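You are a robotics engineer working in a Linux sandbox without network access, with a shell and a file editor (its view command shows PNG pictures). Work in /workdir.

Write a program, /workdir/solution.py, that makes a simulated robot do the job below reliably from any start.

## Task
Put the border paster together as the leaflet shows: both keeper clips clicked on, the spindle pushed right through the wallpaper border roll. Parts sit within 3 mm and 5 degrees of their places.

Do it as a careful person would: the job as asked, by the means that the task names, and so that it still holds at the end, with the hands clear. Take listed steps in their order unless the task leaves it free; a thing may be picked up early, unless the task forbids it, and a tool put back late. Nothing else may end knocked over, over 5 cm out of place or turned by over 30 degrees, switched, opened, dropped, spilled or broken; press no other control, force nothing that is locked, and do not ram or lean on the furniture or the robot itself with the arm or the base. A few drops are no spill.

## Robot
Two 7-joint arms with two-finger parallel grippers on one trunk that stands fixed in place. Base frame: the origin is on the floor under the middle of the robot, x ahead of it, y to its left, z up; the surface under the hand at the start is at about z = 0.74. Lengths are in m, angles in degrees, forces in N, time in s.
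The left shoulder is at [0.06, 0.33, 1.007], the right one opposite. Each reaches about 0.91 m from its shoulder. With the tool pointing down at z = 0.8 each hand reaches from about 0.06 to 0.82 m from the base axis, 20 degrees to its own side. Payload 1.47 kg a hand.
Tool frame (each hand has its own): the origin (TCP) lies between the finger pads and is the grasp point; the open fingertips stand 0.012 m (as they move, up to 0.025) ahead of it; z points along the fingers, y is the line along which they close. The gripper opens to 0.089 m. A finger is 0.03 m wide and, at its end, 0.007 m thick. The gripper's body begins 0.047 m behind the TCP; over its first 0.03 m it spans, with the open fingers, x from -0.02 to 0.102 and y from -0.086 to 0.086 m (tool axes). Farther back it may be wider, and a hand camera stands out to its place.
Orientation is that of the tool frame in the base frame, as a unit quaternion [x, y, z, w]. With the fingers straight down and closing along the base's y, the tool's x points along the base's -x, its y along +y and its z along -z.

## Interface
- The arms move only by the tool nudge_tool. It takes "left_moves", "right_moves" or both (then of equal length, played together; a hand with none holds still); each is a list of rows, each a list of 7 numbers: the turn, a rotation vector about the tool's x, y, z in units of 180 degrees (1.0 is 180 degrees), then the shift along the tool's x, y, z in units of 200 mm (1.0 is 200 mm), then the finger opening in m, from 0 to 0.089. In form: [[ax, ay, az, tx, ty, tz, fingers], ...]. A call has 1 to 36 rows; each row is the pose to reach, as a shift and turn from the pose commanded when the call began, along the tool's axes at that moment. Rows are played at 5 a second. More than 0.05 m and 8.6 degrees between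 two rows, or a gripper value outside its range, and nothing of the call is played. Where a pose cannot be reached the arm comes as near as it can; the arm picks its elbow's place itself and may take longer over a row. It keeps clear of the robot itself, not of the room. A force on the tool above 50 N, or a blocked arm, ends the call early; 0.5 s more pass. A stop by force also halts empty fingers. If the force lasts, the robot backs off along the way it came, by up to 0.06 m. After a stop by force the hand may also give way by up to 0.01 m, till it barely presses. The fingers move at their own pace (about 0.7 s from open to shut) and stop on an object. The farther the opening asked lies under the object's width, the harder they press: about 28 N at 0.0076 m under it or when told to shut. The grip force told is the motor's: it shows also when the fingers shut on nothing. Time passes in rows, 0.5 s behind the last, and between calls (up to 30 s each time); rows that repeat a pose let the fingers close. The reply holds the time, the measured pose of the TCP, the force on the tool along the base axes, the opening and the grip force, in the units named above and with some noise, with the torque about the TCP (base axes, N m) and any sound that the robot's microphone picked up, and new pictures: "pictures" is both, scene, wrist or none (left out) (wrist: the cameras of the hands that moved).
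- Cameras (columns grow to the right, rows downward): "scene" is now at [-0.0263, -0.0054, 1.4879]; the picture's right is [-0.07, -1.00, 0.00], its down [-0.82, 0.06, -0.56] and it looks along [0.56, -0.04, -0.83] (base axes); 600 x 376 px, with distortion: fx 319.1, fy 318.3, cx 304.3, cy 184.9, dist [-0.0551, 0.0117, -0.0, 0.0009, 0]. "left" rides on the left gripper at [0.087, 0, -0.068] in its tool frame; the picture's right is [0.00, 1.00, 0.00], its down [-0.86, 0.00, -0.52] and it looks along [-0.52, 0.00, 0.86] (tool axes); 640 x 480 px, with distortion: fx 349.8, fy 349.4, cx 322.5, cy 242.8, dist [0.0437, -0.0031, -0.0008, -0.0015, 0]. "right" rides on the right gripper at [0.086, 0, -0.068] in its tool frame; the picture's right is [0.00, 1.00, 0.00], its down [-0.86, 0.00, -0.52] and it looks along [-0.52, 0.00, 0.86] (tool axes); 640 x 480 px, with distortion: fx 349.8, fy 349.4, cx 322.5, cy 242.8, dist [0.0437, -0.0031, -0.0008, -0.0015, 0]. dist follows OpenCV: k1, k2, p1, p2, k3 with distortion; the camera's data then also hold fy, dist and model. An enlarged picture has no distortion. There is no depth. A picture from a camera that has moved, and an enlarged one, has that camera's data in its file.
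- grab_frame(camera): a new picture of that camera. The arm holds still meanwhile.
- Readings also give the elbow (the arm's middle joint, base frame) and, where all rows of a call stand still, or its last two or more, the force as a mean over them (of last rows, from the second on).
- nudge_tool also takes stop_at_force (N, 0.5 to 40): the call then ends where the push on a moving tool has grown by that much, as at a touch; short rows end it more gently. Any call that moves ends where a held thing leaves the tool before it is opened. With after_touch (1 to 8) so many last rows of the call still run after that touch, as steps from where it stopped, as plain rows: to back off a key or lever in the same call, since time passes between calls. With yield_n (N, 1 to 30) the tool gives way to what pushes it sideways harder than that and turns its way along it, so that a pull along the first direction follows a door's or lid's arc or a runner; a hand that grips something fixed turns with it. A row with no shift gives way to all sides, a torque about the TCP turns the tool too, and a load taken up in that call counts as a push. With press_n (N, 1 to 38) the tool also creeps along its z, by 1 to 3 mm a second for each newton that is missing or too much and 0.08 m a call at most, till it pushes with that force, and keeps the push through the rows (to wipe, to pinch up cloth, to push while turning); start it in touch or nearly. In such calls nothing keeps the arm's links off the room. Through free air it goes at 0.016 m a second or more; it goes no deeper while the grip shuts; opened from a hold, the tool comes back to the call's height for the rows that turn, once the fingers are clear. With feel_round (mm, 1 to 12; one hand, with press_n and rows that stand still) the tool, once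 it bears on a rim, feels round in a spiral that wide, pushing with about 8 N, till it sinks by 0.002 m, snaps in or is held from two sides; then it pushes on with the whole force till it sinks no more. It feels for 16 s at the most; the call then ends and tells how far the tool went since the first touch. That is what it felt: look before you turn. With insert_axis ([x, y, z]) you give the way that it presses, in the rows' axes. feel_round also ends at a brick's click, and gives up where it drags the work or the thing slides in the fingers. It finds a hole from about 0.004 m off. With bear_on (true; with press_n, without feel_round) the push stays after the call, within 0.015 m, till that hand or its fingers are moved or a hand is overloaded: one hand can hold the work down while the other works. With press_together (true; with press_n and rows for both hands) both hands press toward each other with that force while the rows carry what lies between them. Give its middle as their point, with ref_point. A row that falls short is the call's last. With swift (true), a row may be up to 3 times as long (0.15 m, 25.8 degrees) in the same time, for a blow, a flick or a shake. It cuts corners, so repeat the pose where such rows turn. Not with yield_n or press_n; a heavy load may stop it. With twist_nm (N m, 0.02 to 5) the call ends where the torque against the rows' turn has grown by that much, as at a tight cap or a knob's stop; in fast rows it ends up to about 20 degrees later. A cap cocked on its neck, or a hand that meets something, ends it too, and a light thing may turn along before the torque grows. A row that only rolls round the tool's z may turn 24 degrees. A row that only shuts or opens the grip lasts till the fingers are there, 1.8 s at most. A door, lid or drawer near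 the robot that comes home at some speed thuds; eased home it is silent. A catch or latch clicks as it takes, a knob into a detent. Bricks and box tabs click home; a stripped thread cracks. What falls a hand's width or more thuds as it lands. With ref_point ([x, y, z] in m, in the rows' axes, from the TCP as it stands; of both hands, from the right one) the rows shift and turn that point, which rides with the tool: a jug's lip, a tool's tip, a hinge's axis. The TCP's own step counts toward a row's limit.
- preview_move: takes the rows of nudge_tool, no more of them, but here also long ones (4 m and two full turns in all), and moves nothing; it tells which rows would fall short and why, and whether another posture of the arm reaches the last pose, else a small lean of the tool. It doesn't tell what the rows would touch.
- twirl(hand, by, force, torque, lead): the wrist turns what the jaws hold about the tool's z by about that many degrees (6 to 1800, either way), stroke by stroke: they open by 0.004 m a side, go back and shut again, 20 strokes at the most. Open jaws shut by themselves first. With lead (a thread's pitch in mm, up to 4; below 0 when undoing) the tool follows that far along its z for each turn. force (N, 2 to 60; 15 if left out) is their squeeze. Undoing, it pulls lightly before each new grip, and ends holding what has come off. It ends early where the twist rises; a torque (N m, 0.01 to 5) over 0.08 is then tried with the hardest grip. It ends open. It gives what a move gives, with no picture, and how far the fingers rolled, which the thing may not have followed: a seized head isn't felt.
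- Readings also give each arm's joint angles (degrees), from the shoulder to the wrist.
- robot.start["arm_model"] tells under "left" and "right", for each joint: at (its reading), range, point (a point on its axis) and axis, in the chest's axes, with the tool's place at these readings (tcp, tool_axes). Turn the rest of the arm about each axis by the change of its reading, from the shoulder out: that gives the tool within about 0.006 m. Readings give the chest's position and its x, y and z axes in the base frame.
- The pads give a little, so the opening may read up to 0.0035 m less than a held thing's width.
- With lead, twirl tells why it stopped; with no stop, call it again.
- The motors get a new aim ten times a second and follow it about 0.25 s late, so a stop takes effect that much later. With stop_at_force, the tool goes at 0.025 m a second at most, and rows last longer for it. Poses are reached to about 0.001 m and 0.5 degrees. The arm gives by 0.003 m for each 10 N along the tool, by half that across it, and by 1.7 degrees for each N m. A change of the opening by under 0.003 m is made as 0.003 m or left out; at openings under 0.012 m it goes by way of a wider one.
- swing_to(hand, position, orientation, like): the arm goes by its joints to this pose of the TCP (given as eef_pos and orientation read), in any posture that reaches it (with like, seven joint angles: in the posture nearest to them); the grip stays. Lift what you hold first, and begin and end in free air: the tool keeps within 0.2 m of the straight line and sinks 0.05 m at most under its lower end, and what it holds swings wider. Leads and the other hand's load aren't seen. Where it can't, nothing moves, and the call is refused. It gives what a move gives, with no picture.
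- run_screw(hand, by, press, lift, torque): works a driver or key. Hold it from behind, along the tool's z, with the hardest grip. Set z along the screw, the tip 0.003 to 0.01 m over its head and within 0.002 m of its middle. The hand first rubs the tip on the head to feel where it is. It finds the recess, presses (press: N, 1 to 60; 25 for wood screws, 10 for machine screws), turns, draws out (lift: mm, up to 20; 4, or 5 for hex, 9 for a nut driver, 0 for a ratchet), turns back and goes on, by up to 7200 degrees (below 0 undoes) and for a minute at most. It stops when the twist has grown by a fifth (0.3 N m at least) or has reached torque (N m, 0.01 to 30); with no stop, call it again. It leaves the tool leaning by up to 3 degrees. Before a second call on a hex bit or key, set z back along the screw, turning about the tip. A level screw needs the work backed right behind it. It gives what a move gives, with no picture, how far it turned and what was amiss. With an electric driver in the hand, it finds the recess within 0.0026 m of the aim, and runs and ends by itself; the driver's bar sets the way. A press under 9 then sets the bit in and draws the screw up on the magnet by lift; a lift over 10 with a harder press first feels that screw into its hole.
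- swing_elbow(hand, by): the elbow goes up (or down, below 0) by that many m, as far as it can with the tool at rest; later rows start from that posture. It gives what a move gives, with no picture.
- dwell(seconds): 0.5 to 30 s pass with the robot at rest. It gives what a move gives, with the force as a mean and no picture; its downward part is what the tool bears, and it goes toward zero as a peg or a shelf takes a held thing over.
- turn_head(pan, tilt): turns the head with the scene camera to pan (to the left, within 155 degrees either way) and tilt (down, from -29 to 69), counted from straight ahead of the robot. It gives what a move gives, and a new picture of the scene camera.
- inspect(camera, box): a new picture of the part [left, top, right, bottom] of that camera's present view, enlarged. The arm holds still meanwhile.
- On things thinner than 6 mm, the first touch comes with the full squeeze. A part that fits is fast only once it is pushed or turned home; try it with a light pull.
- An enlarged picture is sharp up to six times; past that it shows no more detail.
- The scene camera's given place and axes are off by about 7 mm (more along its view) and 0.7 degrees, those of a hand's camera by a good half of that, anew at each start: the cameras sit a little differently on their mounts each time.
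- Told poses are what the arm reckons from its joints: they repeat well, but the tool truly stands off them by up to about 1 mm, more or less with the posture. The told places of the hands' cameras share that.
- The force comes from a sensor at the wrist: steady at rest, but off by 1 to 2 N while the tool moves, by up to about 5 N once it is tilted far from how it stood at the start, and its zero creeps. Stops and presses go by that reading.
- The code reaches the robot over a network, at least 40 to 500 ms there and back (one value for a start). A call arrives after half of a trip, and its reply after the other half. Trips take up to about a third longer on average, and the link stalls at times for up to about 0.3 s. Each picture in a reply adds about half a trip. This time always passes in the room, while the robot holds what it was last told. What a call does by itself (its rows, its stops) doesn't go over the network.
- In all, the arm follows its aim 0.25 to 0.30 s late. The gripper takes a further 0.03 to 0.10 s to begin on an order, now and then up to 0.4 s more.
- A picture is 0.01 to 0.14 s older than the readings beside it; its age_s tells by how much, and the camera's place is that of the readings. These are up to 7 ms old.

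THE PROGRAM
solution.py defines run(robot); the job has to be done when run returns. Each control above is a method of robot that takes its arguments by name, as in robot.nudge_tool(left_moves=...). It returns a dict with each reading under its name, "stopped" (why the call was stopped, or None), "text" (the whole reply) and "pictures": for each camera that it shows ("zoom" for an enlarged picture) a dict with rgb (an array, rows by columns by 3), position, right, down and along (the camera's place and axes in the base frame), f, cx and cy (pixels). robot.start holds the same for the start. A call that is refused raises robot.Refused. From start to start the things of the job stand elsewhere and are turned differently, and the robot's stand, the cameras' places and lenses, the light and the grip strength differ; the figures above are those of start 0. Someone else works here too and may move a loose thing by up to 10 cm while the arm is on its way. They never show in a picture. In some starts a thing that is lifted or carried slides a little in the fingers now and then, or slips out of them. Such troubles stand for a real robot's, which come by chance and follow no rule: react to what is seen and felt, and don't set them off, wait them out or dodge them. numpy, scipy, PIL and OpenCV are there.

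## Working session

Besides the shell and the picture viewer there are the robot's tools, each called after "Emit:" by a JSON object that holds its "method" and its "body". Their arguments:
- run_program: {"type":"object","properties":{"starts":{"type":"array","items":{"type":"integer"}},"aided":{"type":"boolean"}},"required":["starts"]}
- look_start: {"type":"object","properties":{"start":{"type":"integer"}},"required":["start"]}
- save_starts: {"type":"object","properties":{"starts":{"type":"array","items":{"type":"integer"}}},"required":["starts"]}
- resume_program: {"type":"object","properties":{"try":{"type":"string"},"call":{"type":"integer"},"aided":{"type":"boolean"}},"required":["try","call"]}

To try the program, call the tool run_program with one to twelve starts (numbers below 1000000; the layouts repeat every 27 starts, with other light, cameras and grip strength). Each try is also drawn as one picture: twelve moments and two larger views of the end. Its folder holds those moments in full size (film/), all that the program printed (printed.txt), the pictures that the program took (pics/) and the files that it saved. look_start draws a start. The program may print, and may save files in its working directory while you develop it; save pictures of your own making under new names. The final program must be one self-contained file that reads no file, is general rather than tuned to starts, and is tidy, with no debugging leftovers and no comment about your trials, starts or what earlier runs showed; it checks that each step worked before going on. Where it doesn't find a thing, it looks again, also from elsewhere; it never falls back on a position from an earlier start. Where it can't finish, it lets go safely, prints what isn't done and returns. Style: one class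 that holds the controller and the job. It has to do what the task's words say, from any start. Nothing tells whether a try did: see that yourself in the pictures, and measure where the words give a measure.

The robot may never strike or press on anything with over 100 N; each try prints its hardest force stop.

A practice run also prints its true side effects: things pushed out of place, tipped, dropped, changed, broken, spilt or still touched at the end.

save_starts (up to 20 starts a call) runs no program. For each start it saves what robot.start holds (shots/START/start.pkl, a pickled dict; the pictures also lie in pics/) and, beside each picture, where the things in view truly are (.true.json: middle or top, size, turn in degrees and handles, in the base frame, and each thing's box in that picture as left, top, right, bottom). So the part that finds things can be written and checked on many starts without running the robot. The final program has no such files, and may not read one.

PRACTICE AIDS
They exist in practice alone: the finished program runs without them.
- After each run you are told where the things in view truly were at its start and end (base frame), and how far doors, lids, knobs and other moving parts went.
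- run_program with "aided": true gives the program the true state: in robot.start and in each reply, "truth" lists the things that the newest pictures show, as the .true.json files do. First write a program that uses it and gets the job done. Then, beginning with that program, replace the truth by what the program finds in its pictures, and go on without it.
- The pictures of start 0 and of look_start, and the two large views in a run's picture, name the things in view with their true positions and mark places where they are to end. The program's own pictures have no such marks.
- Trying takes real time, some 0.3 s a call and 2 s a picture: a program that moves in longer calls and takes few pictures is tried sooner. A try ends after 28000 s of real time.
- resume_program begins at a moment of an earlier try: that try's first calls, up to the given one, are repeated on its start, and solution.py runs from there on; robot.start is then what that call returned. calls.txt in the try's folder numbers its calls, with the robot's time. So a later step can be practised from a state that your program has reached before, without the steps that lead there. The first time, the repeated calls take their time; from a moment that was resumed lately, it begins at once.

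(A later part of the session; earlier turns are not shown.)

```bash
cd /workdir && cat dev/p3_vision.py dev/p4_arm.py
```

```text
# ---------------------------------------------------------------- pictures

SHARP, ROUGH = 4, 18


def make_view(picture, pose, doubt, tint):
    """A picture without distortion, its camera's pose, by how many pixels that may mislead, and the table's tint."""
    lens = np.array([[picture["f"], 0, picture["cx"]], [0, picture.get("fy", picture["f"]), picture["cy"]], [0, 0, 1]])
    rgb = np.ascontiguousarray(picture["rgb"])
    source = cv2.initUndistortRectifyMap(lens, np.array(picture.get("dist", [0] * 5), float), None, lens,
                                         rgb.shape[1::-1], cv2.CV_32FC2)[0]
    valid = np.all((source > 3) & (source < np.array(rgb.shape[1::-1]) - 4), axis=2)
    rgb = cv2.remap(rgb, source, None, cv2.INTER_CUBIC, borderMode=cv2.BORDER_REPLICATE)
    return SimpleNamespace(rgb=rgb, valid=valid, lens=lens, pose=pose, screens=[], layers={}, doubt=doubt, tint=tint)


def told_pose(picture):
    pose = shift(*picture["position"])
    pose[:3, :3] = Rotation.from_matrix(np.array([picture[key] for key in ("right", "down", "along")]).T).as_matrix()
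    return pose


def project(view, points):
    """Pixels and depths of points."""
    local = (np.atleast_2d(points) - view.pose[:3, 3]) @ view.pose[:3, :3]
    depth = np.maximum(local[:, 2], 5 * MM)
    return local[:, :2] / depth[:, None] * view.lens.diagonal()[:2] + view.lens[:2, 2], depth


def rays(view, pixels):
    flat = (np.atleast_2d(pixels) - view.lens[:2, 2]) / view.lens.diagonal()[:2]
    return unit(np.c_[flat, np.ones(len(flat))]) @ view.pose[:3, :3].T


def on_level(view, pixels, height):
    ray = rays(view, pixels)
    return view.pose[:3, 3] + ray * (height - view.pose[2, 3]) / np.minimum(ray[:, 2:], -0.05)


def in_picture(view, points):
    column, row = np.clip(project(view, points)[0], 0, np.array(view.valid.shape[::-1]) - 1).round().astype(int).T
    return view.valid[row, column]


def hidden(eye, points, shape, pose, margin=-0.15 * MM):
    """Which of the points the model hides from the eye."""
    local = inverse(pose)
    points, eye = apply(local, points), apply(local, eye)
    sight = unit(eye - points)
    near = np.linalg.norm(np.cross(sight, points), axis=1) < shape.radius + 5 * MM
    result = np.zeros(len(points), bool)
    if near.any():
        planes = shape.planes.astype(np.float32)
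        height = points[near].astype(np.float32) @ planes[:, :3].T + planes[:, 3] - np.float32(margin)
        rate = (eye - points[near]).astype(np.float32) @ planes[:, :3].T
        rate[np.abs(rate) < 1e-9] = 1e-9
        crossing = -height / rate
        enter = np.maximum.reduceat(np.where(rate < 0, crossing, 0), shape.firsts, axis=1)
        leave = np.minimum.reduceat(np.where(rate > 0, crossing, 1), shape.firsts, axis=1)
        result[near] = (np.maximum(enter, 0) < np.minimum(leave, 1)).any(axis=1)
    return result


def seen_edges(view, shape, pose, screens=()):
    """Points on the edges and outlines that the view should show, their directions, and how vague they are."""
    eye = view.pose[:3, 3]
    points, ways, haze = [shape.edge_points], [shape.edge_ways], [0.0] * len(shape.edge_points)
    for piece in shape.lathes:
        local, up = apply(inverse(pose @ piece.pose), eye), (pose @ piece.pose)[2, :3]
        for (x0, r0), (x1, r1) in zip(piece.profile, piece.profile[1:]):
            if x1 - x0 < 3 * MM:
                continue
            facing, girth = local[1:], 1.0
            cosine = (r0 + (r1 - r0) / (x1 - x0) * (local[0] - x0)) / np.hypot(*facing)
            if max(r0, r1) < STEEL_RADIUS * MM:
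                # Steel seems to end where it mirrors the horizon.
                facing, girth, cosine = unit(facing) + unit(up[1:]), STEEL_GIRTH, 0.66
            for side in (-1, 1) if abs(cosine) < 1 else ():
                phase = heading(facing) * DEG + side * np.arccos(cosine)
                ends = apply(piece.pose, np.outer([r0, r1], [0, np.cos(phase), np.sin(phase)]) * girth + [[x0, 0, 0], [x1, 0, 0]])
                points.append(along(*ends, shape.step))
                ways.append(np.tile(unit(ends[1] - ends[0]), (len(points[-1]), 1)))
                haze += [0.22 * r0 * (girth > 1)] * len(points[-1])
    points, ways = apply(pose, np.vstack(points)), np.vstack(ways) @ pose[:3, :3].T
    keep = in_picture(view, points)
    keep &= np.linalg.norm(np.cross(unit(points - eye), ways), axis=1) > 0.2
    keep[keep] = ~hidden(eye, points[keep], shape, pose)
    for other, other_pose in list(screens) + view.screens + [(rider, pose @ place) for rider, place in shape.riders]:
        keep[keep] = ~hidden(eye, points[keep], other, other_pose, 0.3 * MM)
    return points[keep], ways[keep], np.array(haze)[keep]


def softened(view, blur):
    """The picture as lightness and two colour channels, blurred."""
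    if blur not in view.layers:
        lab = cv2.cvtColor(view.rgb.astype(np.float32) / 255, cv2.COLOR_RGB2Lab)
        view.layers[blur] = cv2.GaussianBlur(lab * np.float32([1, 1.3, 1.3]), (0, 0), blur)
    return view.layers[blur]


def edge_matches(view, points, ways, haze, reach):
    """Looks across each edge for the nearest clear step in the picture."""
    pixels, depth = project(view, points)
    tangent = unit(project(view, points + ways * 0.1 * MM)[0] - pixels)
    normal = tangent[:, ::-1] * [1, -1]
    size = np.median(depth) / view.lens[0, 0]
    spans = np.maximum(2.5, np.hypot(reach, 1.5 * haze) / size)
    span = spans.max()
    stride = 2 ** max(0, int(np.ceil(np.log2(span / 7))))
    offsets = np.arange(-int(span / stride) - 2, int(span / stride) + 3) * stride
    image = softened(view, 0.6 * stride)
    profile = 0
    for aside in (-1.5, 0, 1.5):
        spots = pixels[:, None] + normal[:, None] * offsets[:, None] + tangent[:, None] * aside * stride
        profile = profile + cv2.remap(image, spots.astype(np.float32), None, cv2.INTER_LINEAR,
                                      borderMode=cv2.BORDER_REPLICATE) / 3
    slope = np.linalg.norm(profile[:, 2:] - profile[:, :-2], axis=2)
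    before, middle, after = slope[:, :-2], slope[:, 1:-1], slope[:, 2:]
    place = offsets[2:-2] + stride * np.clip(0.5 * (before - after) / np.minimum(before - 2 * middle + after, -1e-6), -1, 1)
    merit = np.where((middle >= before) & (middle >= after), middle ** 2 / (middle ** 2 + 36), 0)
    best = np.argmax(merit * np.exp(-(place / spans[:, None]) ** 2), axis=1)
    rows = np.arange(len(points))
    found = pixels + normal * place[rows, best, None]
    # The edge found lies in a plane through the eye; a point's miss is its distance from that plane.
    across = unit(np.cross(rays(view, found), rays(view, found + tangent)))
    return SimpleNamespace(points=points, ways=ways, across=across, eye=np.tile(view.pose[:3, 3], (len(points), 1)),
                           weight=merit[rows, best], noise=np.hypot(np.hypot(0.12 * MM, 0.35 * size), haze))


def gather_matches(views, shape, pose, reach, screens=()):
    matches = []
    for view in views:
        points, ways, haze = seen_edges(view, shape, pose, screens)
        if len(points):
            matches.append(edge_matches(view, points, ways, haze, reach))
    if not matches:
        return None
    return SimpleNamespace(**{key: np.concatenate([getattr(match, key) for match in matches])
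                              for key in vars(matches[0])})


def fit_edges(views, shape, pose, spread, reach, screens=(), axes=None, change=np.zeros(6)):
    """Fits a model's pose to pictures.

    spread tells how far the pose may be off: turns about and shifts along axes
    (those of the base, at the model, if none are given). The result's share is
    the part of the model's visible edges that the pictures bear out.
    """
    axes = shift(*pose[:3, 3]) if axes is None else axes
    body = inverse(axes) @ pose
    prior = 1 / np.asarray(spread, float) ** 2
    reaches = [reach * 0.6 ** step for step in range(9) if reach * 0.6 ** step > 0.6 * MM] + [0.6 * MM] * 2
    for reach in reaches:
        pose = axes @ twist(change) @ body
        match = gather_matches(views, shape, pose, reach, screens)
        if match is None or len(match.points) < 10:
            return SimpleNamespace(pose=pose, share=0.0, count=0, doubt=np.asarray(spread))
        points = apply(inverse(axes @ twist(change)), match.points)
        across, eye = match.across @ axes[:3, :3], apply(inverse(axes), match.eye)
        for width in (0.8, 0.6, 0.4, 0.3):
            moved = apply(twist(change), points)
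            miss = np.sum((moved - eye) * across, axis=1)
            scale = np.maximum(match.noise * 1.5, reach * width)
            # Neighbouring points err together, so each counts for a fraction only.
            weight = 0.1 * match.weight / (1 + (miss / scale) ** 2) ** 2 / scale ** 2
            slopes = np.c_[np.cross(moved - change[3:], across), across]
            normal = slopes.T @ (slopes * weight[:, None]) + np.diag(prior)
            change = change - np.linalg.solve(normal, slopes.T @ (weight * miss) + prior * change)
    # The few edges at the ends of a long part count for more than the many along it.
    lengthwise = np.abs(match.ways @ pose[:3, 0]) > 0.7
    counts = np.where(lengthwise, lengthwise.sum(), len(miss) - lengthwise.sum())
    share = np.average((np.abs(miss) < 2.5 * match.noise) & (match.weight > 0.15), weights=(counts + 10.0) ** -0.5)
    return SimpleNamespace(pose=axes @ twist(change) @ body, share=share, count=len(miss),
                           doubt=np.sqrt(np.linalg.inv(normal).diagonal()))


def best_fit(views, shape, pose, spread, reach, screens, nudges, axes=None):
    """The best of fits begun at the pose and beside it, as one edge is easily taken for the next."""
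    best = fit_edges(views, shape, pose, spread, reach, screens, axes)
    for nudge, side in itertools.product(nudges, (1, -1)):
        if best.share > 0.93:
            break
        fit = fit_edges(views, shape, pose, spread, reach, screens, axes, side * np.array(nudge) * ([DEG] * 3 + [MM] * 3))
        if fit.share > best.share + 0.015 and fit.count > 0.7 * best.count:
            best = fit
    return best


# ---------------------------------------------------------------- the arm and its gripper

WIDE_OPEN = 0.089
DOWN = turn("y", 180)
CAMERA_MOUNT = shift(0.0865, 0, -0.068) @ turn("y", -31.15) @ turn("z", 90)


def tip_reach(opening):
    """How far the fingertips stand ahead of the tool's origin; they swing on 55 mm links."""
    return np.sqrt(0.055 ** 2 - (opening / 2 - 0.009) ** 2) - 0.0303


def finger_model(opening):
    y, tip = opening / 2 / MM, tip_reach(opening) / MM
    outline = ((13.2, tip - 0.85), (14.6, tip - 2.25), (14.6, tip - 38))
    pad = np.array([(side * x, face, z) for side in (-1, 1) for face in (y, y + 2) for x, z in outline])
    return model(mirrored([pad, box((-14.6, 14.6), (y + 2, y + 7.6), (tip - 39.1, tip)),
                           box((-7.5, 7.5), (y + 7.6, y + 13.3), (tip - 36, tip - 10.4))], 1), step=1.0)


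def link_model(opening):
    y, tip = opening / 2 / MM, tip_reach(opening) / MM
    outline = [(y + 2, tip - 37), (y + 18, tip - 37), (y + 44, tip - 64), (y - 2, tip - 64)]
    return model(mirrored([bar((-14, 14), outline)], 1), step=8.0)


def hand_boxes(wide, narrow):
    """Boxes (low and high corner, one side of y) round a hand that moves between two openings, with room to spare."""
    inner, outer = narrow / 2 / MM, wide / 2 / MM
    back, tip = sorted(tip_reach(np.array([wide, narrow])) / MM)
    return np.array([[(-15.8, inner, back - 40), (15.8, outer + 8.2, tip + 1.5)],
                     [(-9, inner, back - 40), (9, outer + 14.5, tip - 9)],
                     [(-17, inner, back - 52), (17, outer + 23, tip - 36)],
                     [(-17, inner - 1, back - 60), (17, outer + 33, tip - 43)],
                     [(-19, inner - 2, -110), (19, 55 + 0.77 * outer, tip - 53)],
                     [(-23, -1, -84), (27, 52, -44)],
                     [(-62, -1, -330), (50, 60, -78)],
                     [(71, -1, -104), (106, 18, -62)],
                     [(27, -1, -140), (100, 14, -80)]]) * MM


def room_in(boxes, points):
    """The least gap between points and boxes that lie on both sides of y."""
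    if not len(points):
        return np.inf
    points = np.c_[points[:, 0], np.abs(points[:, 1]), points[:, 2]].T[:, :, None]
    gaps = [np.maximum(boxes[:, 0, axis] - points[axis], points[axis] - boxes[:, 1, axis]) for axis in range(3)]
    return np.maximum(np.maximum(gaps[0], gaps[1]), gaps[2]).min()


def lowest(boxes, pose):
    up = pose[2, :3]
    return pose[2, 3] + (np.minimum(boxes[:, 0] * up, boxes[:, 1] * up)[:, [0, 2]].sum(axis=1)
                         - abs(up[1]) * boxes[:, 1, 1]).min()


def make_arm(description, chest):
    tool = shift(*(chest + description["tcp"]))
    tool[:3, :3] = Rotation.from_matrix(np.array(description["tool_axes"]).T).as_matrix()
    return SimpleNamespace(points=chest + description["point"], axes=unit(np.array(description["axis"])), tool=tool,
                           zero=np.array(description["at"]), limits=np.array(description["range"]))


def arm_chain(arm, joints):
    """The tool's pose at these joint angles, and the joints' points and axes."""
    pose, points, axes = np.eye(4), [], []
    for point, axis, change in zip(arm.points, arm.axes, (joints - arm.zero) * DEG):
        points.append(apply(pose, point))
        axes.append(pose[:3, :3] @ axis)
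        step = twist(np.r_[axis * change, 0, 0, 0])
        pose = pose @ at(step, point - apply(step, point))
    return pose @ arm.tool, np.array(points), np.array(axes)


def solve_joints(arm, pose, joints, fixed=()):
    """Joint angles for a tool pose, found from those given; None if there are none."""
    joints = np.array(joints, float)
    free = [index for index in range(7) if index not in fixed]
    for step in range(25):
        reached, points, axes = arm_chain(arm, joints)
        spin = cv2.Rodrigues(pose[:3, :3] @ reached[:3, :3].T)[0][:, 0]
        miss = np.r_[pose[:3, 3] - reached[:3, 3], 0.3 * spin]
        if np.linalg.norm(miss) < 0.5 * MM:
            return np.r_[joints[:6], (joints[6] + 180) % 360 - 180]
        if step == 0:
            joints[6] += spin @ axes[6] / DEG
        else:
            slopes = np.c_[np.cross(axes, reached[:3, 3] - points), 0.3 * axes][free]
            change = np.linalg.solve(slopes @ slopes.T + 1e-4 * np.eye(len(free)), slopes @ miss) / DEG
            joints[free] += change * min(1, 25 / np.abs(change).max())
    return None


def leeway(arm, joints):
    """Degrees left to the nearest joint limit or to a stretched elbow."""
    if joints is None:
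        return 0.0
    return min((joints - arm.limits[:, 0]).min(), (arm.limits[:, 1] - joints).min(), joints[3] - 20)


def posture(arm, pose, near=None):
    """Joint angles for a tool pose, or None. The elbow stays on top; near the shoulder the wrist folds under."""
    wrist = apply(pose, [0, 0, -0.24]) - arm.points[0]
    if not 0.16 < np.linalg.norm(wrist) < 0.735:
        return None
    bearing = heading(wrist) * arm.axes[0, 2]
    starts = [] if near is None else [(near, ())]
    starts.append(([bearing, 15, 0, 100, 0, 70, 0], (2,)))
    if np.linalg.norm(wrist) < 0.27:
        starts += [([bearing - side * 50, 15, side * 60, 150, side * 145, -28, 0], (4,)) for side in (1, -1)]
    for start, fixed in starts:
        joints = solve_joints(arm, pose, start, fixed)
        if leeway(arm, joints) > 7:
            return joints
    return None


def between(start, end, step):
    """Poses along the straight way from start to end, at most step apart."""
    spin = untwist(end @ inverse(start))[:3]
    way = end[:3, 3] - start[:3, 3]
    count = int(max(np.linalg.norm(way) / step, np.linalg.norm(spin) / DEG / min(8, step / MM))) + 1
    return [at(twist(np.r_[spin * share, 0, 0, 0]) @ start, start[:3, 3] + way * share)
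            for share in np.arange(1, count + 1) / count]


def raised(pose, by):
    return shift(z=by) @ pose


def backed(tool, by):
    """A tool pose drawn back as nearly upward as the faces of its pads allow."""
    return shift(*(by * unit([0, 0, 1] - tool[2, 1] * tool[:3, 1]))) @ tool


def camera_pose(target, bearing, slope, distance):
    """The tool pose whose camera sees the target from this distance, looking along bearing and down by slope."""
    camera = turn("z", bearing) @ turn("y", slope + 8 - 90 + 31.15) @ DOWN @ CAMERA_MOUNT
    sight = apply(turn("z", bearing) @ turn("y", slope), [distance, 0, 0])
    return at(camera, target - sight) @ inverse(CAMERA_MOUNT)


def gap_between(first, second):
    """The distance between two poses, a degree of turn counting as two millimetres."""
    error = untwist(inverse(first) @ second)
    return np.hypot(np.linalg.norm(error[3:]), np.linalg.norm(error[:3]) / DEG * 2 * MM)


def nearby(tool, cloud):
    """The cloud's points round the hand, in the tool's axes."""
    points = apply(inverse(tool), cloud)
    return points[(np.abs(points[:, 0]) < 0.14) & (np.abs(points[:, 1]) < 0.13) & (points[:, 2] < 0.06)]


def solve_mount(sightings, frame):
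    """The camera's mount and the frame's pose, from views with the frame's pose in each and the fingers."""
    def unpack(values):
        return CAMERA_MOUNT @ twist(values[:6]), shift(*values[6:9]) @ turn("z", values[9] / DEG)

    def misses(values):
        mount, pose = unpack(values)
        errors = [untwist(inverse(view.tool) @ pose @ inverse(mount @ seen)) / ([0.08 * DEG] * 3 + [0.4 * MM] * 3)
                  for view, seen in sightings]
        errors += [untwist(mount @ seen) / ([0.3 * DEG] * 3 + [0.3 * MM] * 3) for seen in fingers]
        return np.concatenate(errors + [values[:6] / ([0.5 * DEG] * 3 + [4 * MM] * 3)])

    fingers = []
    values = np.r_[np.zeros(6), frame[:3, 3], heading(frame[:, 0]) * DEG]
    values = least_squares(misses, values, x_scale=1e-3, loss="soft_l1").x
    for view, _ in sightings:
        camera = unpack(values)[0]
        close = SimpleNamespace(**{**vars(view), "pose": camera, "screens": []})
        fit = fit_edges([close], view.screens[0][0], np.eye(4), [0.1 * DEG] * 3 + [1 * MM] * 3, 1.5 * MM)
        if fit.share > 0.45:
            fingers.append(inverse(camera) @ fit.pose)
    return unpack(least_squares(misses, values, x_scale=1e-3, loss="soft_l1").x)


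# ---------------------------------------------------------------- grips

PICK_GAPS = (0.024, 0.013, 0.007)
PUT_GAPS = (0.008, 0.005)
SPINDLE_RUN = 0.192


def leans(kind, pose):
    """Poses, each with a cost, that are all the same to a thing: a round one may be taken from aside."""
    if not kind.round:
        return [(0.0, pose)]
    level = pose @ turn("x", -np.arctan2(pose[2, 1], pose[2, 2]) / DEG)
    return [(abs(lean) / 10, level @ turn("x", lean)) for lean in (0, 12, -12, 25, -25)]


def alike(kind, pose):
    """The same, with the thing turned end for end too; the cheapest first."""
    return sorted((choice for twin in kind.twins for choice in leans(kind, pose @ twin)), key=lambda choice: choice[0])


def grips(kind, pose):
    """Ways to hold a thing that lies so, the best first: cost, pinch, and the thing's pose in the tool's axes."""
    found = []
    for pinch in kind.pinches:
        closing, slant = np.eye(3)[pinch.axis], abs(pose[2, pinch.axis])
        if slant > 0.72:
            continue
        steepest = np.argmax(np.abs(pose[2, :3]) * (1 - closing))
        inward = -np.sign(pose[2, steepest]) * np.eye(3)[steepest]
        across = np.cross(closing, inward)
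        slides = kind.slide * np.array([0, 0.5, -0.5, 1, -1, 1.6, -1.6]) if kind.slide else [0]
        shallower = [less for less in (0, 2 * MM, 4 * MM) if not kind.round or pinch.depth - less > 2.4 * MM]
        for side, tilt, less, slide in itertools.product((1, -1), (0, 15, -15, 30, -30, 45, -45, 60), shallower, slides):
            axes = np.eye(4)
            axes[:3, :3] = np.column_stack([side * across, side * closing, inward])
            corner = 15 * MM * np.sin(tilt * DEG)
            tips = pinch.point + inward * (pinch.depth - less - abs(corner)) + across * (side * corner + slide)
            grip = inverse(at(axes @ turn("y", tilt), tips) @ shift(z=-tip_reach(pinch.width)))
            if room_in(hand_boxes(pinch.width, pinch.width)[5:], apply(grip, kind.shape.skin)) > 0:
                lever = abs(pinch.point @ across + slide) / MM
                cost = pinch.cost + 5 * slant + abs(tilt) / 13 + less / MM / 3 + min(lever / 15, 2.5)
                found.append((cost + 3 * (abs(slide) > kind.slide), pinch, grip))
    return sorted(found, key=lambda choice: choice[0])


def drags(pinches):
    """Yields ways to drag the frame, the shortest first: a pinch, and a path in the frame's own axes.

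    Held by one wall the frame follows like a trailer. So it is only drawn along
    the line to the hand, and turned about a point beyond its middle.
    """
    def effort(way):
        return way[0].cost + abs(way[1]) + abs(way[2]) / 500 + abs(way[3])

    pulls = np.arange(-3, 4) * 0.04
    choices = itertools.product(pinches, pulls, range(-135, 136, 15), pulls)
    for pinch, before, degrees, after in sorted(choices, key=effort):
        if degrees or (before and not after):
            line = unit(pinch.point * [1, 1, 0])
            pivot, path = shift(*(-0.057 * line)), [np.eye(4)]
            for step, count in ((shift(*(np.sign(before) * 0.02 * line)), abs(before) / 0.02),
                                (pivot @ turn("z", np.sign(degrees) * 7.5) @ inverse(pivot), abs(degrees) / 7.5),
                                (shift(*(np.sign(after) * 0.02 * line)), abs(after) / 0.02)):
                for _ in range(round(count)):
                    path.append(path[-1] @ step)
            yield pinch, path
```

```bash
cd /workdir && cat dev/p5_find.py
```

```text
# ---------------------------------------------------------------- finding things

def ramp(values, zero, one):
    return np.clip((values - zero) / (one - zero), 0, 1)


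def tones_of(rgb):
    """Each pixel's lightness, redness and blueness. A camera's colour cast only adds a constant to them."""
    logs = np.log(cv2.GaussianBlur(rgb, (0, 0), 0.7).astype(np.float32) + 6)
    return np.dstack([logs[..., 1], logs[..., 0] - logs[..., 1], logs[..., 2] - logs[..., 1]])


def table_tint(picture):
    """The redness and blueness of the brown table, the warmest large area in a picture."""
    tones = tones_of(np.ascontiguousarray(picture["rgb"])).reshape(-1, 3)
    tints = tones[tones[:, 0] > np.median(tones[:, 0]) - 0.8, 1:]
    warmth = tints[:, 0] - tints[:, 1]
    tint = np.median(tints[warmth >= np.percentile(warmth, 80)], axis=0)
    for _ in range(5):
        misses = np.abs(tints - tint).max(axis=1)
        tint = np.median(tints[misses < misses.min() + 0.08], axis=0)
    return tint


def colour_map(view, colour):
    """How surely each pixel has a colour. Hues and lightness are taken relative to the table's."""
    if "colours" not in view.layers:
        tones = tones_of(view.rgb)
        brown = np.abs(tones[..., 1:] - view.tint).max(axis=2) < 0.09
        table = np.median(tones[brown], axis=0) if brown.mean() > 0.03 else (np.median(tones[..., 0]), *view.tint)
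        light, red, blue = np.moveaxis(tones - np.float32(table), 2, 0)
        cool, lime = (blue - red) / 2, -(red + blue)
        grey = ramp(cool, 0.08, 0.16) * ramp(np.abs(lime), 0.24, 0.14) * ramp(blue, 0.52, 0.42)
        warm, orange = ramp(blue, -0.1, -0.25), ramp(red + 0.25 * blue, -0.1, -0.04)
        sheen = ramp(light, 0.3, 0.45) * np.maximum(ramp(np.abs(lime), 0.12, 0.06) * ramp(cool, 0.15, 0.08),
                                                    ramp(tones[..., :2].sum(axis=2), 5.45, 5.52) * ramp(blue, 0.0, -0.08))
        view.layers["colours"] = {
            "green": ramp(lime, 0.1, 0.22) * ramp(red, -0.25, -0.35) * ramp(blue, -0.25, -0.15),
            "blue": ramp(blue, 0.42, 0.52),
            "red": ramp(red, 0.15, 0.3) * ramp(blue + 0.5 * red, -0.2, -0.05),
            "orange": np.maximum(warm * orange, sheen),
            "yellow": warm * ramp(lime, 0.2, 0.35) * (1 - orange),
            "wood": ramp(lime + 0.75 * cool, 0.05, 0.09) * ramp(lime, 0.4, 0.3) * ramp(cool, 0.16, 0.1),
            "grey": grey,
            "whiteness": np.clip(light + blue + cool, -0.2, 1),
            "pale": grey * ramp(light, -0.4, -0.1),
            "dark": grey * ramp(light, 0.7, 0.4),
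            "printed": np.maximum(ramp(np.hypot(red, blue), 0.09, 0.17), ramp(light, 0.5, 0.7))}
    return view.layers["colours"][colour]


def outlines(view, shape, pose):
    """The model's convex pieces as polygons of pixels; what lies behind the camera is cut off."""
    corners, polygons = apply(pose, shape.corners), []
    depths = (corners - view.pose[:3, 3]) @ view.pose[:3, 2] - 15 * MM
    cuts = np.cumsum([len(solid) for solid in shape.solids])[:-1]
    if depths.min() > 0:
        return np.split(project(view, corners)[0], cuts)
    for solid, depth in zip(np.split(corners, cuts), np.split(depths, cuts)):
        front, back = np.nonzero((depth[:, None] > 0) & (depth <= 0))
        cut = solid[front] + (solid[back] - solid[front]) * (depth[front] / (depth[front] - depth[back]))[:, None]
        if depth.max() > 0:
            polygons.append(project(view, np.vstack([solid[depth > 0], cut]))[0])
    return polygons


def painted(polygons, size, corner=(0, 0), scale=1.0):
    mask = np.zeros(size, np.uint8)
    for polygon in polygons:
        cv2.fillConvexPoly(mask, cv2.convexHull(((polygon - corner) * scale * 8).astype(np.int32)), 1, shift=3)
    return mask


def grown(mask, by):
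    return cv2.dilate(mask, cv2.getStructuringElement(cv2.MORPH_ELLIPSE, (2 * int(by) + 1,) * 2))


def without_riders(view, shape, pose, size, corner=(0, 0), scale=1.0):
    """A mask that leaves out what is fitted to a thing."""
    polygons = [polygon for rider, place in shape.riders for polygon in outlines(view, rider, pose @ place)]
    return 1 - grown(painted(polygons, size, corner, scale), 1)


def mark_unexplained(views, things):
    """Notes in each view the pixels that neither the fingers nor the known things account for."""
    for view in views:
        view.free = view.valid.copy()
        for shape, pose in view.screens:
            view.free &= grown(painted(outlines(view, shape, pose), view.free.shape), view.doubt) == 0
        for thing in things:
            margin = 1 + view.doubt // 5 + 10 * (thing.name == "leaflet")
            covered = grown(painted(outlines(view, thing.kind.shape, thing.pose), view.free.shape), margin) > 0
            view.free &= ~(covered & (colour_map(view, thing.kind.colour) > 0.3))


def screens_of(things):
    return [(thing.kind.shape, thing.pose) for thing in things]


def points_shown(view, shape, pose, things):
    """Points all over a thing, and which of them lie in the picture with nothing before them."""
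    points = apply(pose, shape.skin[::len(shape.skin) // 300 + 1])
    shown = in_picture(view, points)
    for other, other_pose in screens_of(things) + view.screens:
        if shown.any():
            shown[shown] = ~hidden(view.pose[:3, 3], points[shown], other, other_pose)
    return points, shown


def share_shown(view, shape, pose, things):
    return points_shown(view, shape, pose, things)[1].mean()


def colour_share(views, kind, pose, things):
    """How much of what should show of a thing has its colour."""
    colours = []
    for view in views:
        points, shown = points_shown(view, kind.shape, pose, things)
        columns, rows = project(view, points[shown])[0].round().astype(int).T
        colours += list(colour_map(view, kind.colour)[rows, columns])
    return np.mean(colours) if colours else 0.0


def likeness(view, kind, pose):
    """How well the thing's colour fills its outline with bare table round it, and how much of it is judged."""
    inside = painted(outlines(view, kind.shape, pose), view.free.shape)
    width = np.clip(5 * MM * view.lens[0, 0] / project(view, pose[:3, 3])[1][0], 3, 12)
    bare = without_riders(view, kind.shape, pose, view.free.shape) > 0
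    band, inside = bare & (grown(inside, width) > grown(inside, 1)) & (view.free | ~view.valid), bare & (inside > 0)
    if (inside & view.free).sum() < 30 or band.sum() < 30:
        return 0.0, 0.0
    colour = colour_map(view, kind.colour)
    around = np.maximum(0.6 * colour_map(view, "printed"), np.maximum(colour, colour_map(view, "grey")))
    judged = view.free[inside].mean() * in_picture(view, apply(pose, kind.shape.skin[::10])).mean()
    return colour[inside & view.free].mean() - around[band].mean(), judged


def resting(kind, table):
    """The ways a thing is found lying, as poses over the base's origin."""
    heights = kind.axle_heights if kind.round else [-kind.shape.bounds[0, 0, 2]]
    return [shift(z=table + height) for height in heights]


def bedded(kind, pose, table, things):
    """The pose in which a round part lies on the table and on what is under it, once it has rolled off any brink."""
    profile = kind.shape.lathes[0].profile
    xs = np.linspace(profile[0, 0], profile[-1, 0], 100)
    radii = np.interp(xs, *profile.T)
    radii *= np.where(radii < STEEL_RADIUS * MM, STEEL_GIRTH, 1)
    axes, points = at(turn("z", heading(pose[:, 0])), pose[:3, 3] * [1, 1, 0]), np.zeros((0, 3))
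    for thing in things:
        skin = apply(inverse(axes) @ thing.pose, thing.kind.shape.skin)
        stands_firm = not thing.kind.round and thing.name != "leaflet"
        under = stands_firm | (skin[:, 2] < pose[2, 3] + skin[:, 0] * pose[2, 0])
        points = np.vstack([points, skin[under & (np.abs(skin[:, 1]) < radii.max())]])
    slopes, beds = np.linspace(-0.8, 0.8, 321), []
    for play in np.array(list(itertools.product((0, -5, 5), (0, -1.5, 1.5, -3, 3), (0,)))) * MM:
        x, y, z = (points + play).T
        index, heights = np.searchsorted(xs[:-1], x), table + radii
        under = (np.abs(x) < xs[-2]) & (np.abs(y) < 0.5 * radii[index])
        np.maximum.at(heights, index[under], z[under] + np.sqrt(radii[index[under]] ** 2 - y[under] ** 2))
        middles = (heights - np.outer(slopes, xs)).max(axis=1)
        beds.append((middles.min(), slopes[middles.argmin()]))
    height, slope = beds[0] if beds[0][0] < min(beds)[0] + 2 * MM else min(beds)
    return raised(axes, height) @ turn("y", -np.arctan(slope) / DEG)


def seen_alike(view, kind, pose, goal):
    """A round part's goal pose, slid level so that the picture shows it where it shows the other pose."""
    axis = np.outer(np.linspace(*kind.shape.bounds[0, :, 0], 21), [1, 0, 0])
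    anchor = np.average(axis, axis=0, weights=in_picture(view, apply(pose, axis)) + 1e-6)
    point = apply(goal, anchor)
    return shift(*(on_level(view, project(view, apply(pose, anchor))[0], point[2])[0] - point)) @ goal


def settle(views, kind, pose, table, things, reach=5 * MM, thorough=True):
    """Fits a loose thing to pictures. One that nearly lies on the table or on another thing is taken to do so."""
    def fit_from(start, is_borne):
        tilt, height = (0.05 * DEG * doubt, 0.25 * MM * doubt) if is_borne else (2.5 * DEG, 5 * MM)
        nudges = [(0, 0, 0, 4, 0, 0), (0, 0, 0, 0, 4, 0), (0, 0, 0, 10, 0, 0)] if thorough else []
        return best_fit(views, kind.shape, start, [tilt, tilt, 8 * DEG, 8 * MM, 8 * MM, height], reach,
                        screens_of(things), nudges, at(turn("z", heading(start[:, 0])), start[:3, 3]))

    doubt = views[0].doubt
    if not kind.round:
        axis = np.argmax(np.abs(pose[2, :3]))
        up = pose[:3, axis] * np.sign(pose[2, axis])
        level = at(twist(np.r_[np.cross(up, [0, 0, 1]), 0, 0, 0]) @ pose, pose[:3, 3])
        sink = apply(level, kind.shape.corners)[:, 2].min() - table
        return fit_from(raised(level, -sink), True) if up[2] > 0.998 and abs(sink) < 5 * MM else fit_from(pose, False)
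    if not thorough:
        return fit_from(pose, False)
    # One picture hardly tells a slim part's height, so each way in which it could be borne is tried.
    lies = [at(turn("z", heading(pose[:, 0])), [*pose[:2, 3], table + axle]) for axle in kind.axle_heights]
    starts, fits = [(pose, lie) for lie in [bedded(kind, pose, table, things), *lies]], []
    for seen, lie in starts:
        start = seen_alike(views[0], kind, seen, lie)
        if len(fits) < 5 and all(gap_between(start, fit.pose) > 3 * MM for _, fit in fits):
            fit = fit_from(start, True)
            bed = bedded(kind, fit.pose, table, things)
            is_borne = abs((bed - fit.pose)[2, 3]) + 0.06 * abs((bed - fit.pose)[2, 0]) < 3 * MM
            if is_borne and fit.share > 0.85:
                return fit
            fits.append((fit.share + 0.25 * is_borne, fit))
            starts.append((fit.pose, bed))
    free = fit_from(pose, False)
    return max(fits + [(free.share - 0.05, free)], key=lambda found: found[0])[1]


def merit(views, kind, fit, least_judged=0.3):
    """How well the pictures bear out a fit; below zero they do not."""
    contrasts, judged = np.array([likeness(view, kind, fit.pose) for view in views]).T
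    if fit.count < 40 or judged.max() < least_judged:
        return -1.0
    contrast = np.average(contrasts, weights=judged)
    worth = min(contrast - 0.2, fit.share - 0.35, (contrast + fit.share) / 2 - 0.55) + 0.05 * fit.share
    return worth + 0.05 * min(judged.sum() - judged.max(), 1)


def can_lie(view, kind, pose, table, things):
    """Whether a thing seen so could lie so: borne by something, and not inside anything."""
    points = apply(pose, kind.shape.skin[::len(kind.shape.skin) // 600 + 1])
    depths = [depth_in(thing.kind.shape, apply(inverse(thing.pose), points)) for thing in things
              if np.linalg.norm((thing.pose - pose)[:3, 3]) < kind.shape.radius + thing.kind.shape.radius]
    foot, slack = points[:, 2].min() - table, (3 + 0.7 * view.doubt) * MM
    return (foot > -slack and all(np.sum(depth > 3 * MM) < 3 for depth in depths)
            and (foot < slack or any(depth.max() > -4 * MM for depth in depths)))


def best_shift(view, kind, pose, evidence, scale, window):
    """Slides the thing's outline over a window of the picture. Returns the best score and the pose there."""
    polygons = outlines(view, kind.shape, pose)
    if not polygons:
        return -1.0, pose
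    corners = np.vstack(polygons)
    corner = np.floor(np.maximum(corners.min(axis=0), -150) * scale) - 5
    size = (np.minimum(corners.max(axis=0), 790) * scale - corner + 6).astype(int)
    if size.min() < 1:
        return -1.0, pose
    inside = painted(polygons, size[::-1], corner / scale, scale)
    bare = without_riders(view, kind.shape, pose, size[::-1], corner / scale, scale)
    band, inside = bare * (grown(inside, 3) - inside), bare * inside
    template = inside / max(inside.sum(), 1) - band / max(band.sum(), 1)
    margin = int(window * scale) + 1
    crop = cv2.warpAffine(evidence, np.c_[np.eye(2), margin - corner], tuple(size + 2 * margin), flags=cv2.INTER_NEAREST)
    _, score, _, spot = cv2.minMaxLoc(cv2.matchTemplate(crop, template.astype(np.float32), cv2.TM_CCORR))
    pixel = project(view, pose[:3, 3])[0] + (np.array(spot) - margin) / scale
    return score, at(pose, on_level(view, pixel, pose[2, 3])[0])


def guesses(view, kind, table):
    """Yields poses at which a thing's outline covers its colour in a picture, the likeliest first."""
    colour = colour_map(view, kind.colour)
    solid = cv2.erode(((colour > 0.5) & view.free).astype(np.uint8), np.ones((3, 3)))
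    large = kind.shape.radius > 0.11
    cell = (320 if large else 160) // (1 + (view.pose[2, 3] > table + 0.6))
    step = 10 if kind.shape.radius > 0.06 else 20
    found = []
    for top, left in itertools.product(range(0, 480, cell), range(0, 640, cell)):
        rows, columns = np.nonzero(solid[top:top + cell, left:left + cell])
        if len(rows) < 20:
            continue
        pixel = np.array([left + columns.mean(), top + rows.mean()])
        spot = on_level(view, pixel, table)[0]
        if spot[0] > 1.15 or abs(spot[1]) > 0.75:
            continue
        scale = min(1.0, np.linalg.norm(spot - view.pose[:3, 3]) / view.lens[0, 0] / ((4 if large else 2) * MM))
        evidence = cv2.resize((colour - 0.5) * view.free, None, fx=scale, fy=scale, interpolation=cv2.INTER_AREA)
        for lie in resting(kind, table):
            spot = on_level(view, pixel, lie[2, 3])[0]
            for yaw in range(0, 360 // len(kind.twins), step):
                score, pose = best_shift(view, kind, at(turn("z", yaw) @ lie, spot), evidence, scale, 0.65 * cell)
                found.append((score, pose, evidence, scale))
    tried = []
    for score, pose, evidence, scale in sorted(found, key=lambda guess: -guess[0]):
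        if score < 0.2 or len(tried) >= (10 if kind.round else 5):
            break
        if all(np.linalg.norm((pose - other)[:3, 3]) > 0.015 or gap_between(at(pose, other[:3, 3]), other) > 0.05
               for other in tried):
            tried.append(pose)
            for spread in (step / 2, step / 4):
                score, pose = max((best_shift(view, kind, at(turn("z", yaw) @ pose, pose[:3, 3]), evidence, scale, 25)
                                   for yaw in (-spread, 0, spread)), key=lambda guess: guess[0])
            if score > 0.25:
                yield pose


def find(view, views, kind, table, things):
    """Searches a picture for an upright thing, and checks each guess by all the pictures. Returns the best fit or None."""
    best = None
    for pose in guesses(view, kind, table):
        fit = settle([view], kind, pose, table, things, (12 if kind.shape.radius > 0.11 else 5) * MM, False)
        if merit([view], kind, fit, 0.45) < -0.1 or in_picture(view, apply(fit.pose, kind.shape.skin[::10])).mean() < 0.8:
            continue
        witnesses = [other for other in views if other is view or share_shown(other, kind.shape, fit.pose, things) > 0.4]
        fit = settle(witnesses, kind, fit.pose, table, things, 4 * MM)
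        fit.merit, fit.view = merit(witnesses, kind, fit, 0.55), view
        if fit.merit > (best.merit if best else 0) and can_lie(view, kind, fit.pose, table, things):
            best = fit
    return best


def votes_for(views, kind):
    """A function that tells for points how many of the pictures show the thing's colour there."""
    maps = [cv2.GaussianBlur(np.float32(np.where(view.free, 1.4 * colour_map(view, kind.colour) - 0.4, -0.1 * view.valid)),
                             (0, 0), 1.5) for view in views]

    def votes(points):
        total = 0
        for view, evidence in zip(views, maps):
            columns, rows = np.clip(project(view, points.reshape(-1, 3))[0], 0, np.array(evidence.shape[::-1]) - 1).astype(int).T
            total = total + evidence[rows, columns]
        return total.reshape(points.shape[:-1])

    return votes


def tumbled_guesses(views, kind, table):
    """Poses of any slant at which a thing fills its colour in several pictures, the likeliest first."""
    def scores(spins, spots):
        points = np.einsum("nij,pj->npi", spins.as_matrix(), np.vstack([core, shell])) + spots[:, None]
        found, sunk = votes(points), np.maximum(0, table - points[:, :len(core), 2].min(axis=1))
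        return found[:, :len(core)].mean(axis=1) - 0.4 * found[:, len(core):].mean(axis=1) - 40 * sunk

    random, votes, seeds = np.random.default_rng(0), votes_for(views, kind), []
    core = random.choice(kind.shape.skin, 70)
    shell = core[:40] + unit(core[:40] / kind.shape.bounds[0, 1] ** 2) * 10 * MM
    for view in views:
        pixels = np.argwhere(cv2.erode(np.uint8((colour_map(view, kind.colour) > 0.5) & view.free), np.ones((3, 3))))[:, ::-1]
        seeds += [on_level(view, random.choice(pixels, 400), table + z) for z in np.arange(0.004, 0.13, 0.005) if len(pixels)]
    seeds = np.vstack(seeds + [np.zeros((0, 3))])
    seeds = seeds[(votes(seeds) > 1.4) & (np.linalg.norm(seeds[:, :2] - [0.5, 0], axis=1) < 0.7)]
    if len(seeds) < 5:
        return []
    spins = Rotation.random(20000, random)
    spots = random.choice(seeds, len(spins)) - spins.apply(random.choice(core, len(spins)))
    best = np.argsort(-scores(spins, spots))[:40]
    # Each of the best throws climbs on by ever smaller random steps.
    for step in 0.87 ** np.arange(22):
        parents, steps = np.repeat(best, 40), step * random.normal(size=(1600, 6)) * (np.arange(1600) % 40 > 0)[:, None]
        spins = Rotation.from_rotvec(steps[:, :3] * 0.25) * spins[parents]
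        spots = spots[parents] + steps[:, 3:] * 8 * MM
        found = scores(spins, spots)
        best = found.reshape(40, 40).argmax(axis=1) + 40 * np.arange(40)
    poses = []
    for index in best[np.argsort(-found[best])]:
        if len(poses) < 3 and all(np.linalg.norm(spots[index] - pose[:3, 3]) > 0.02 for pose in poses):
            poses.append(twist(np.r_[spins[index].as_rotvec(), spots[index]]))
    # An outline hardly tells which face is up.
    flips = Rotation.create_group("C2" if kind.round else "O")
    guesses = []
    for pose in poses:
        spins = Rotation.from_matrix(pose[:3, :3]) * flips
        found = scores(spins, np.tile(pose[:3, 3], (len(spins), 1)))
        guesses += [twist(np.r_[spin, pose[:3, 3]]) for spin in spins.as_rotvec()[found > 0.75 * found.max()]]
    return guesses


def find_tumbled(views, kind, table, things):
    """Searches pictures from several sides for a thing that may lie any way, on anything. Returns a fit or None."""
    def support(fit):
        return fit.count * (fit.share - 0.33)

    spread, screens, roughs, fits = [8 * DEG] * 3 + [5 * MM] * 3, screens_of(things), [], []
    for pose in tumbled_guesses(views, kind, table):
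        if all(gap_between(pose @ twin, start) > 0.01 for _, start, _ in roughs for twin in kind.twins):
            witnesses = sorted(views, key=lambda view: -share_shown(view, kind.shape, at(np.eye(4), pose[:3, 3]), things))[:4]
            roughs.append((fit_edges(witnesses, kind.shape, pose, spread, 4 * MM, screens), pose, witnesses))
    for rough, _, witnesses in sorted(roughs, key=lambda found: -support(found[0]))[:4]:
        fit = best_fit(witnesses, kind.shape, rough.pose, spread, 3 * MM, screens, np.diag([10, 10, 10, 3, 3, 3]))
        fit.view = witnesses[0]
        if merit(witnesses, kind, fit) > 0 and can_lie(fit.view, kind, fit.pose, table, things):
            fits.append(fit)
    return max(fits, key=support, default=None)


def find_leaflet(views, frame):
    """The leaflet's pose or None. It faces the robot from behind the frame, its white foot on the brown table."""
    cell, best = 4 * MM, (0.22, None)
    foot = np.zeros((16, 114), np.uint8)
    foot[4:, 4:-4] = 1
    rim = foot - cv2.erode(foot, np.ones((7, 7)))
    template = np.float32(rim / rim.sum() - (1 - foot) / (1 - foot).sum())
    ahead, aside = np.mgrid[:110, :240] * cell
    pictures = [np.dstack([colour_map(view, "whiteness") * view.free, view.free]).astype(np.float32) for view in views]
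    for yaw in np.arange(-116, -63, 1.5):
        axes = shift(*frame[:3, 3]) @ turn("z", yaw) @ shift(-0.48, 0.06)
        points = apply(axes, np.dstack([aside, ahead, 0 * ahead]).reshape(-1, 3))
        plan = sum(cv2.remap(picture, np.float32(project(view, points)[0]).reshape(110, 240, 2), None, cv2.INTER_LINEAR)
                   for view, picture in zip(views, pictures))
        _, score, _, spot = cv2.minMaxLoc(cv2.matchTemplate(plan[..., 0] / (plan[..., 1] + 0.01), template, cv2.TM_CCORR))
        if score > best[0]:
            best = score, axes @ shift((spot[0] + 56.5) * cell, (spot[1] + 3.5) * cell)
    return best[1]


def fit_held(view, kind, grip, things):
    """Fits a held thing. The pads leave it free only to slide and to swing in their plane."""
    pose = view.tool @ grip
    axes = view.tool @ shift(z=0.01)
    spread = [0.3 * DEG, 4 * DEG, 0.3 * DEG, 4 * MM, 0.3 * MM, 2 * MM]
    nudges = [(0, 0, 0, 4, 0, 0), (0, 0, 0, 0, 0, 4), (0, 6, 0, 0, 0, 0), (0, 0, 0, 8, 0, 0), (0, 12, 0, 0, 0, 0)]
    return best_fit([view], kind.shape, pose, spread, 3 * MM, screens_of(things), nudges, axes)
```

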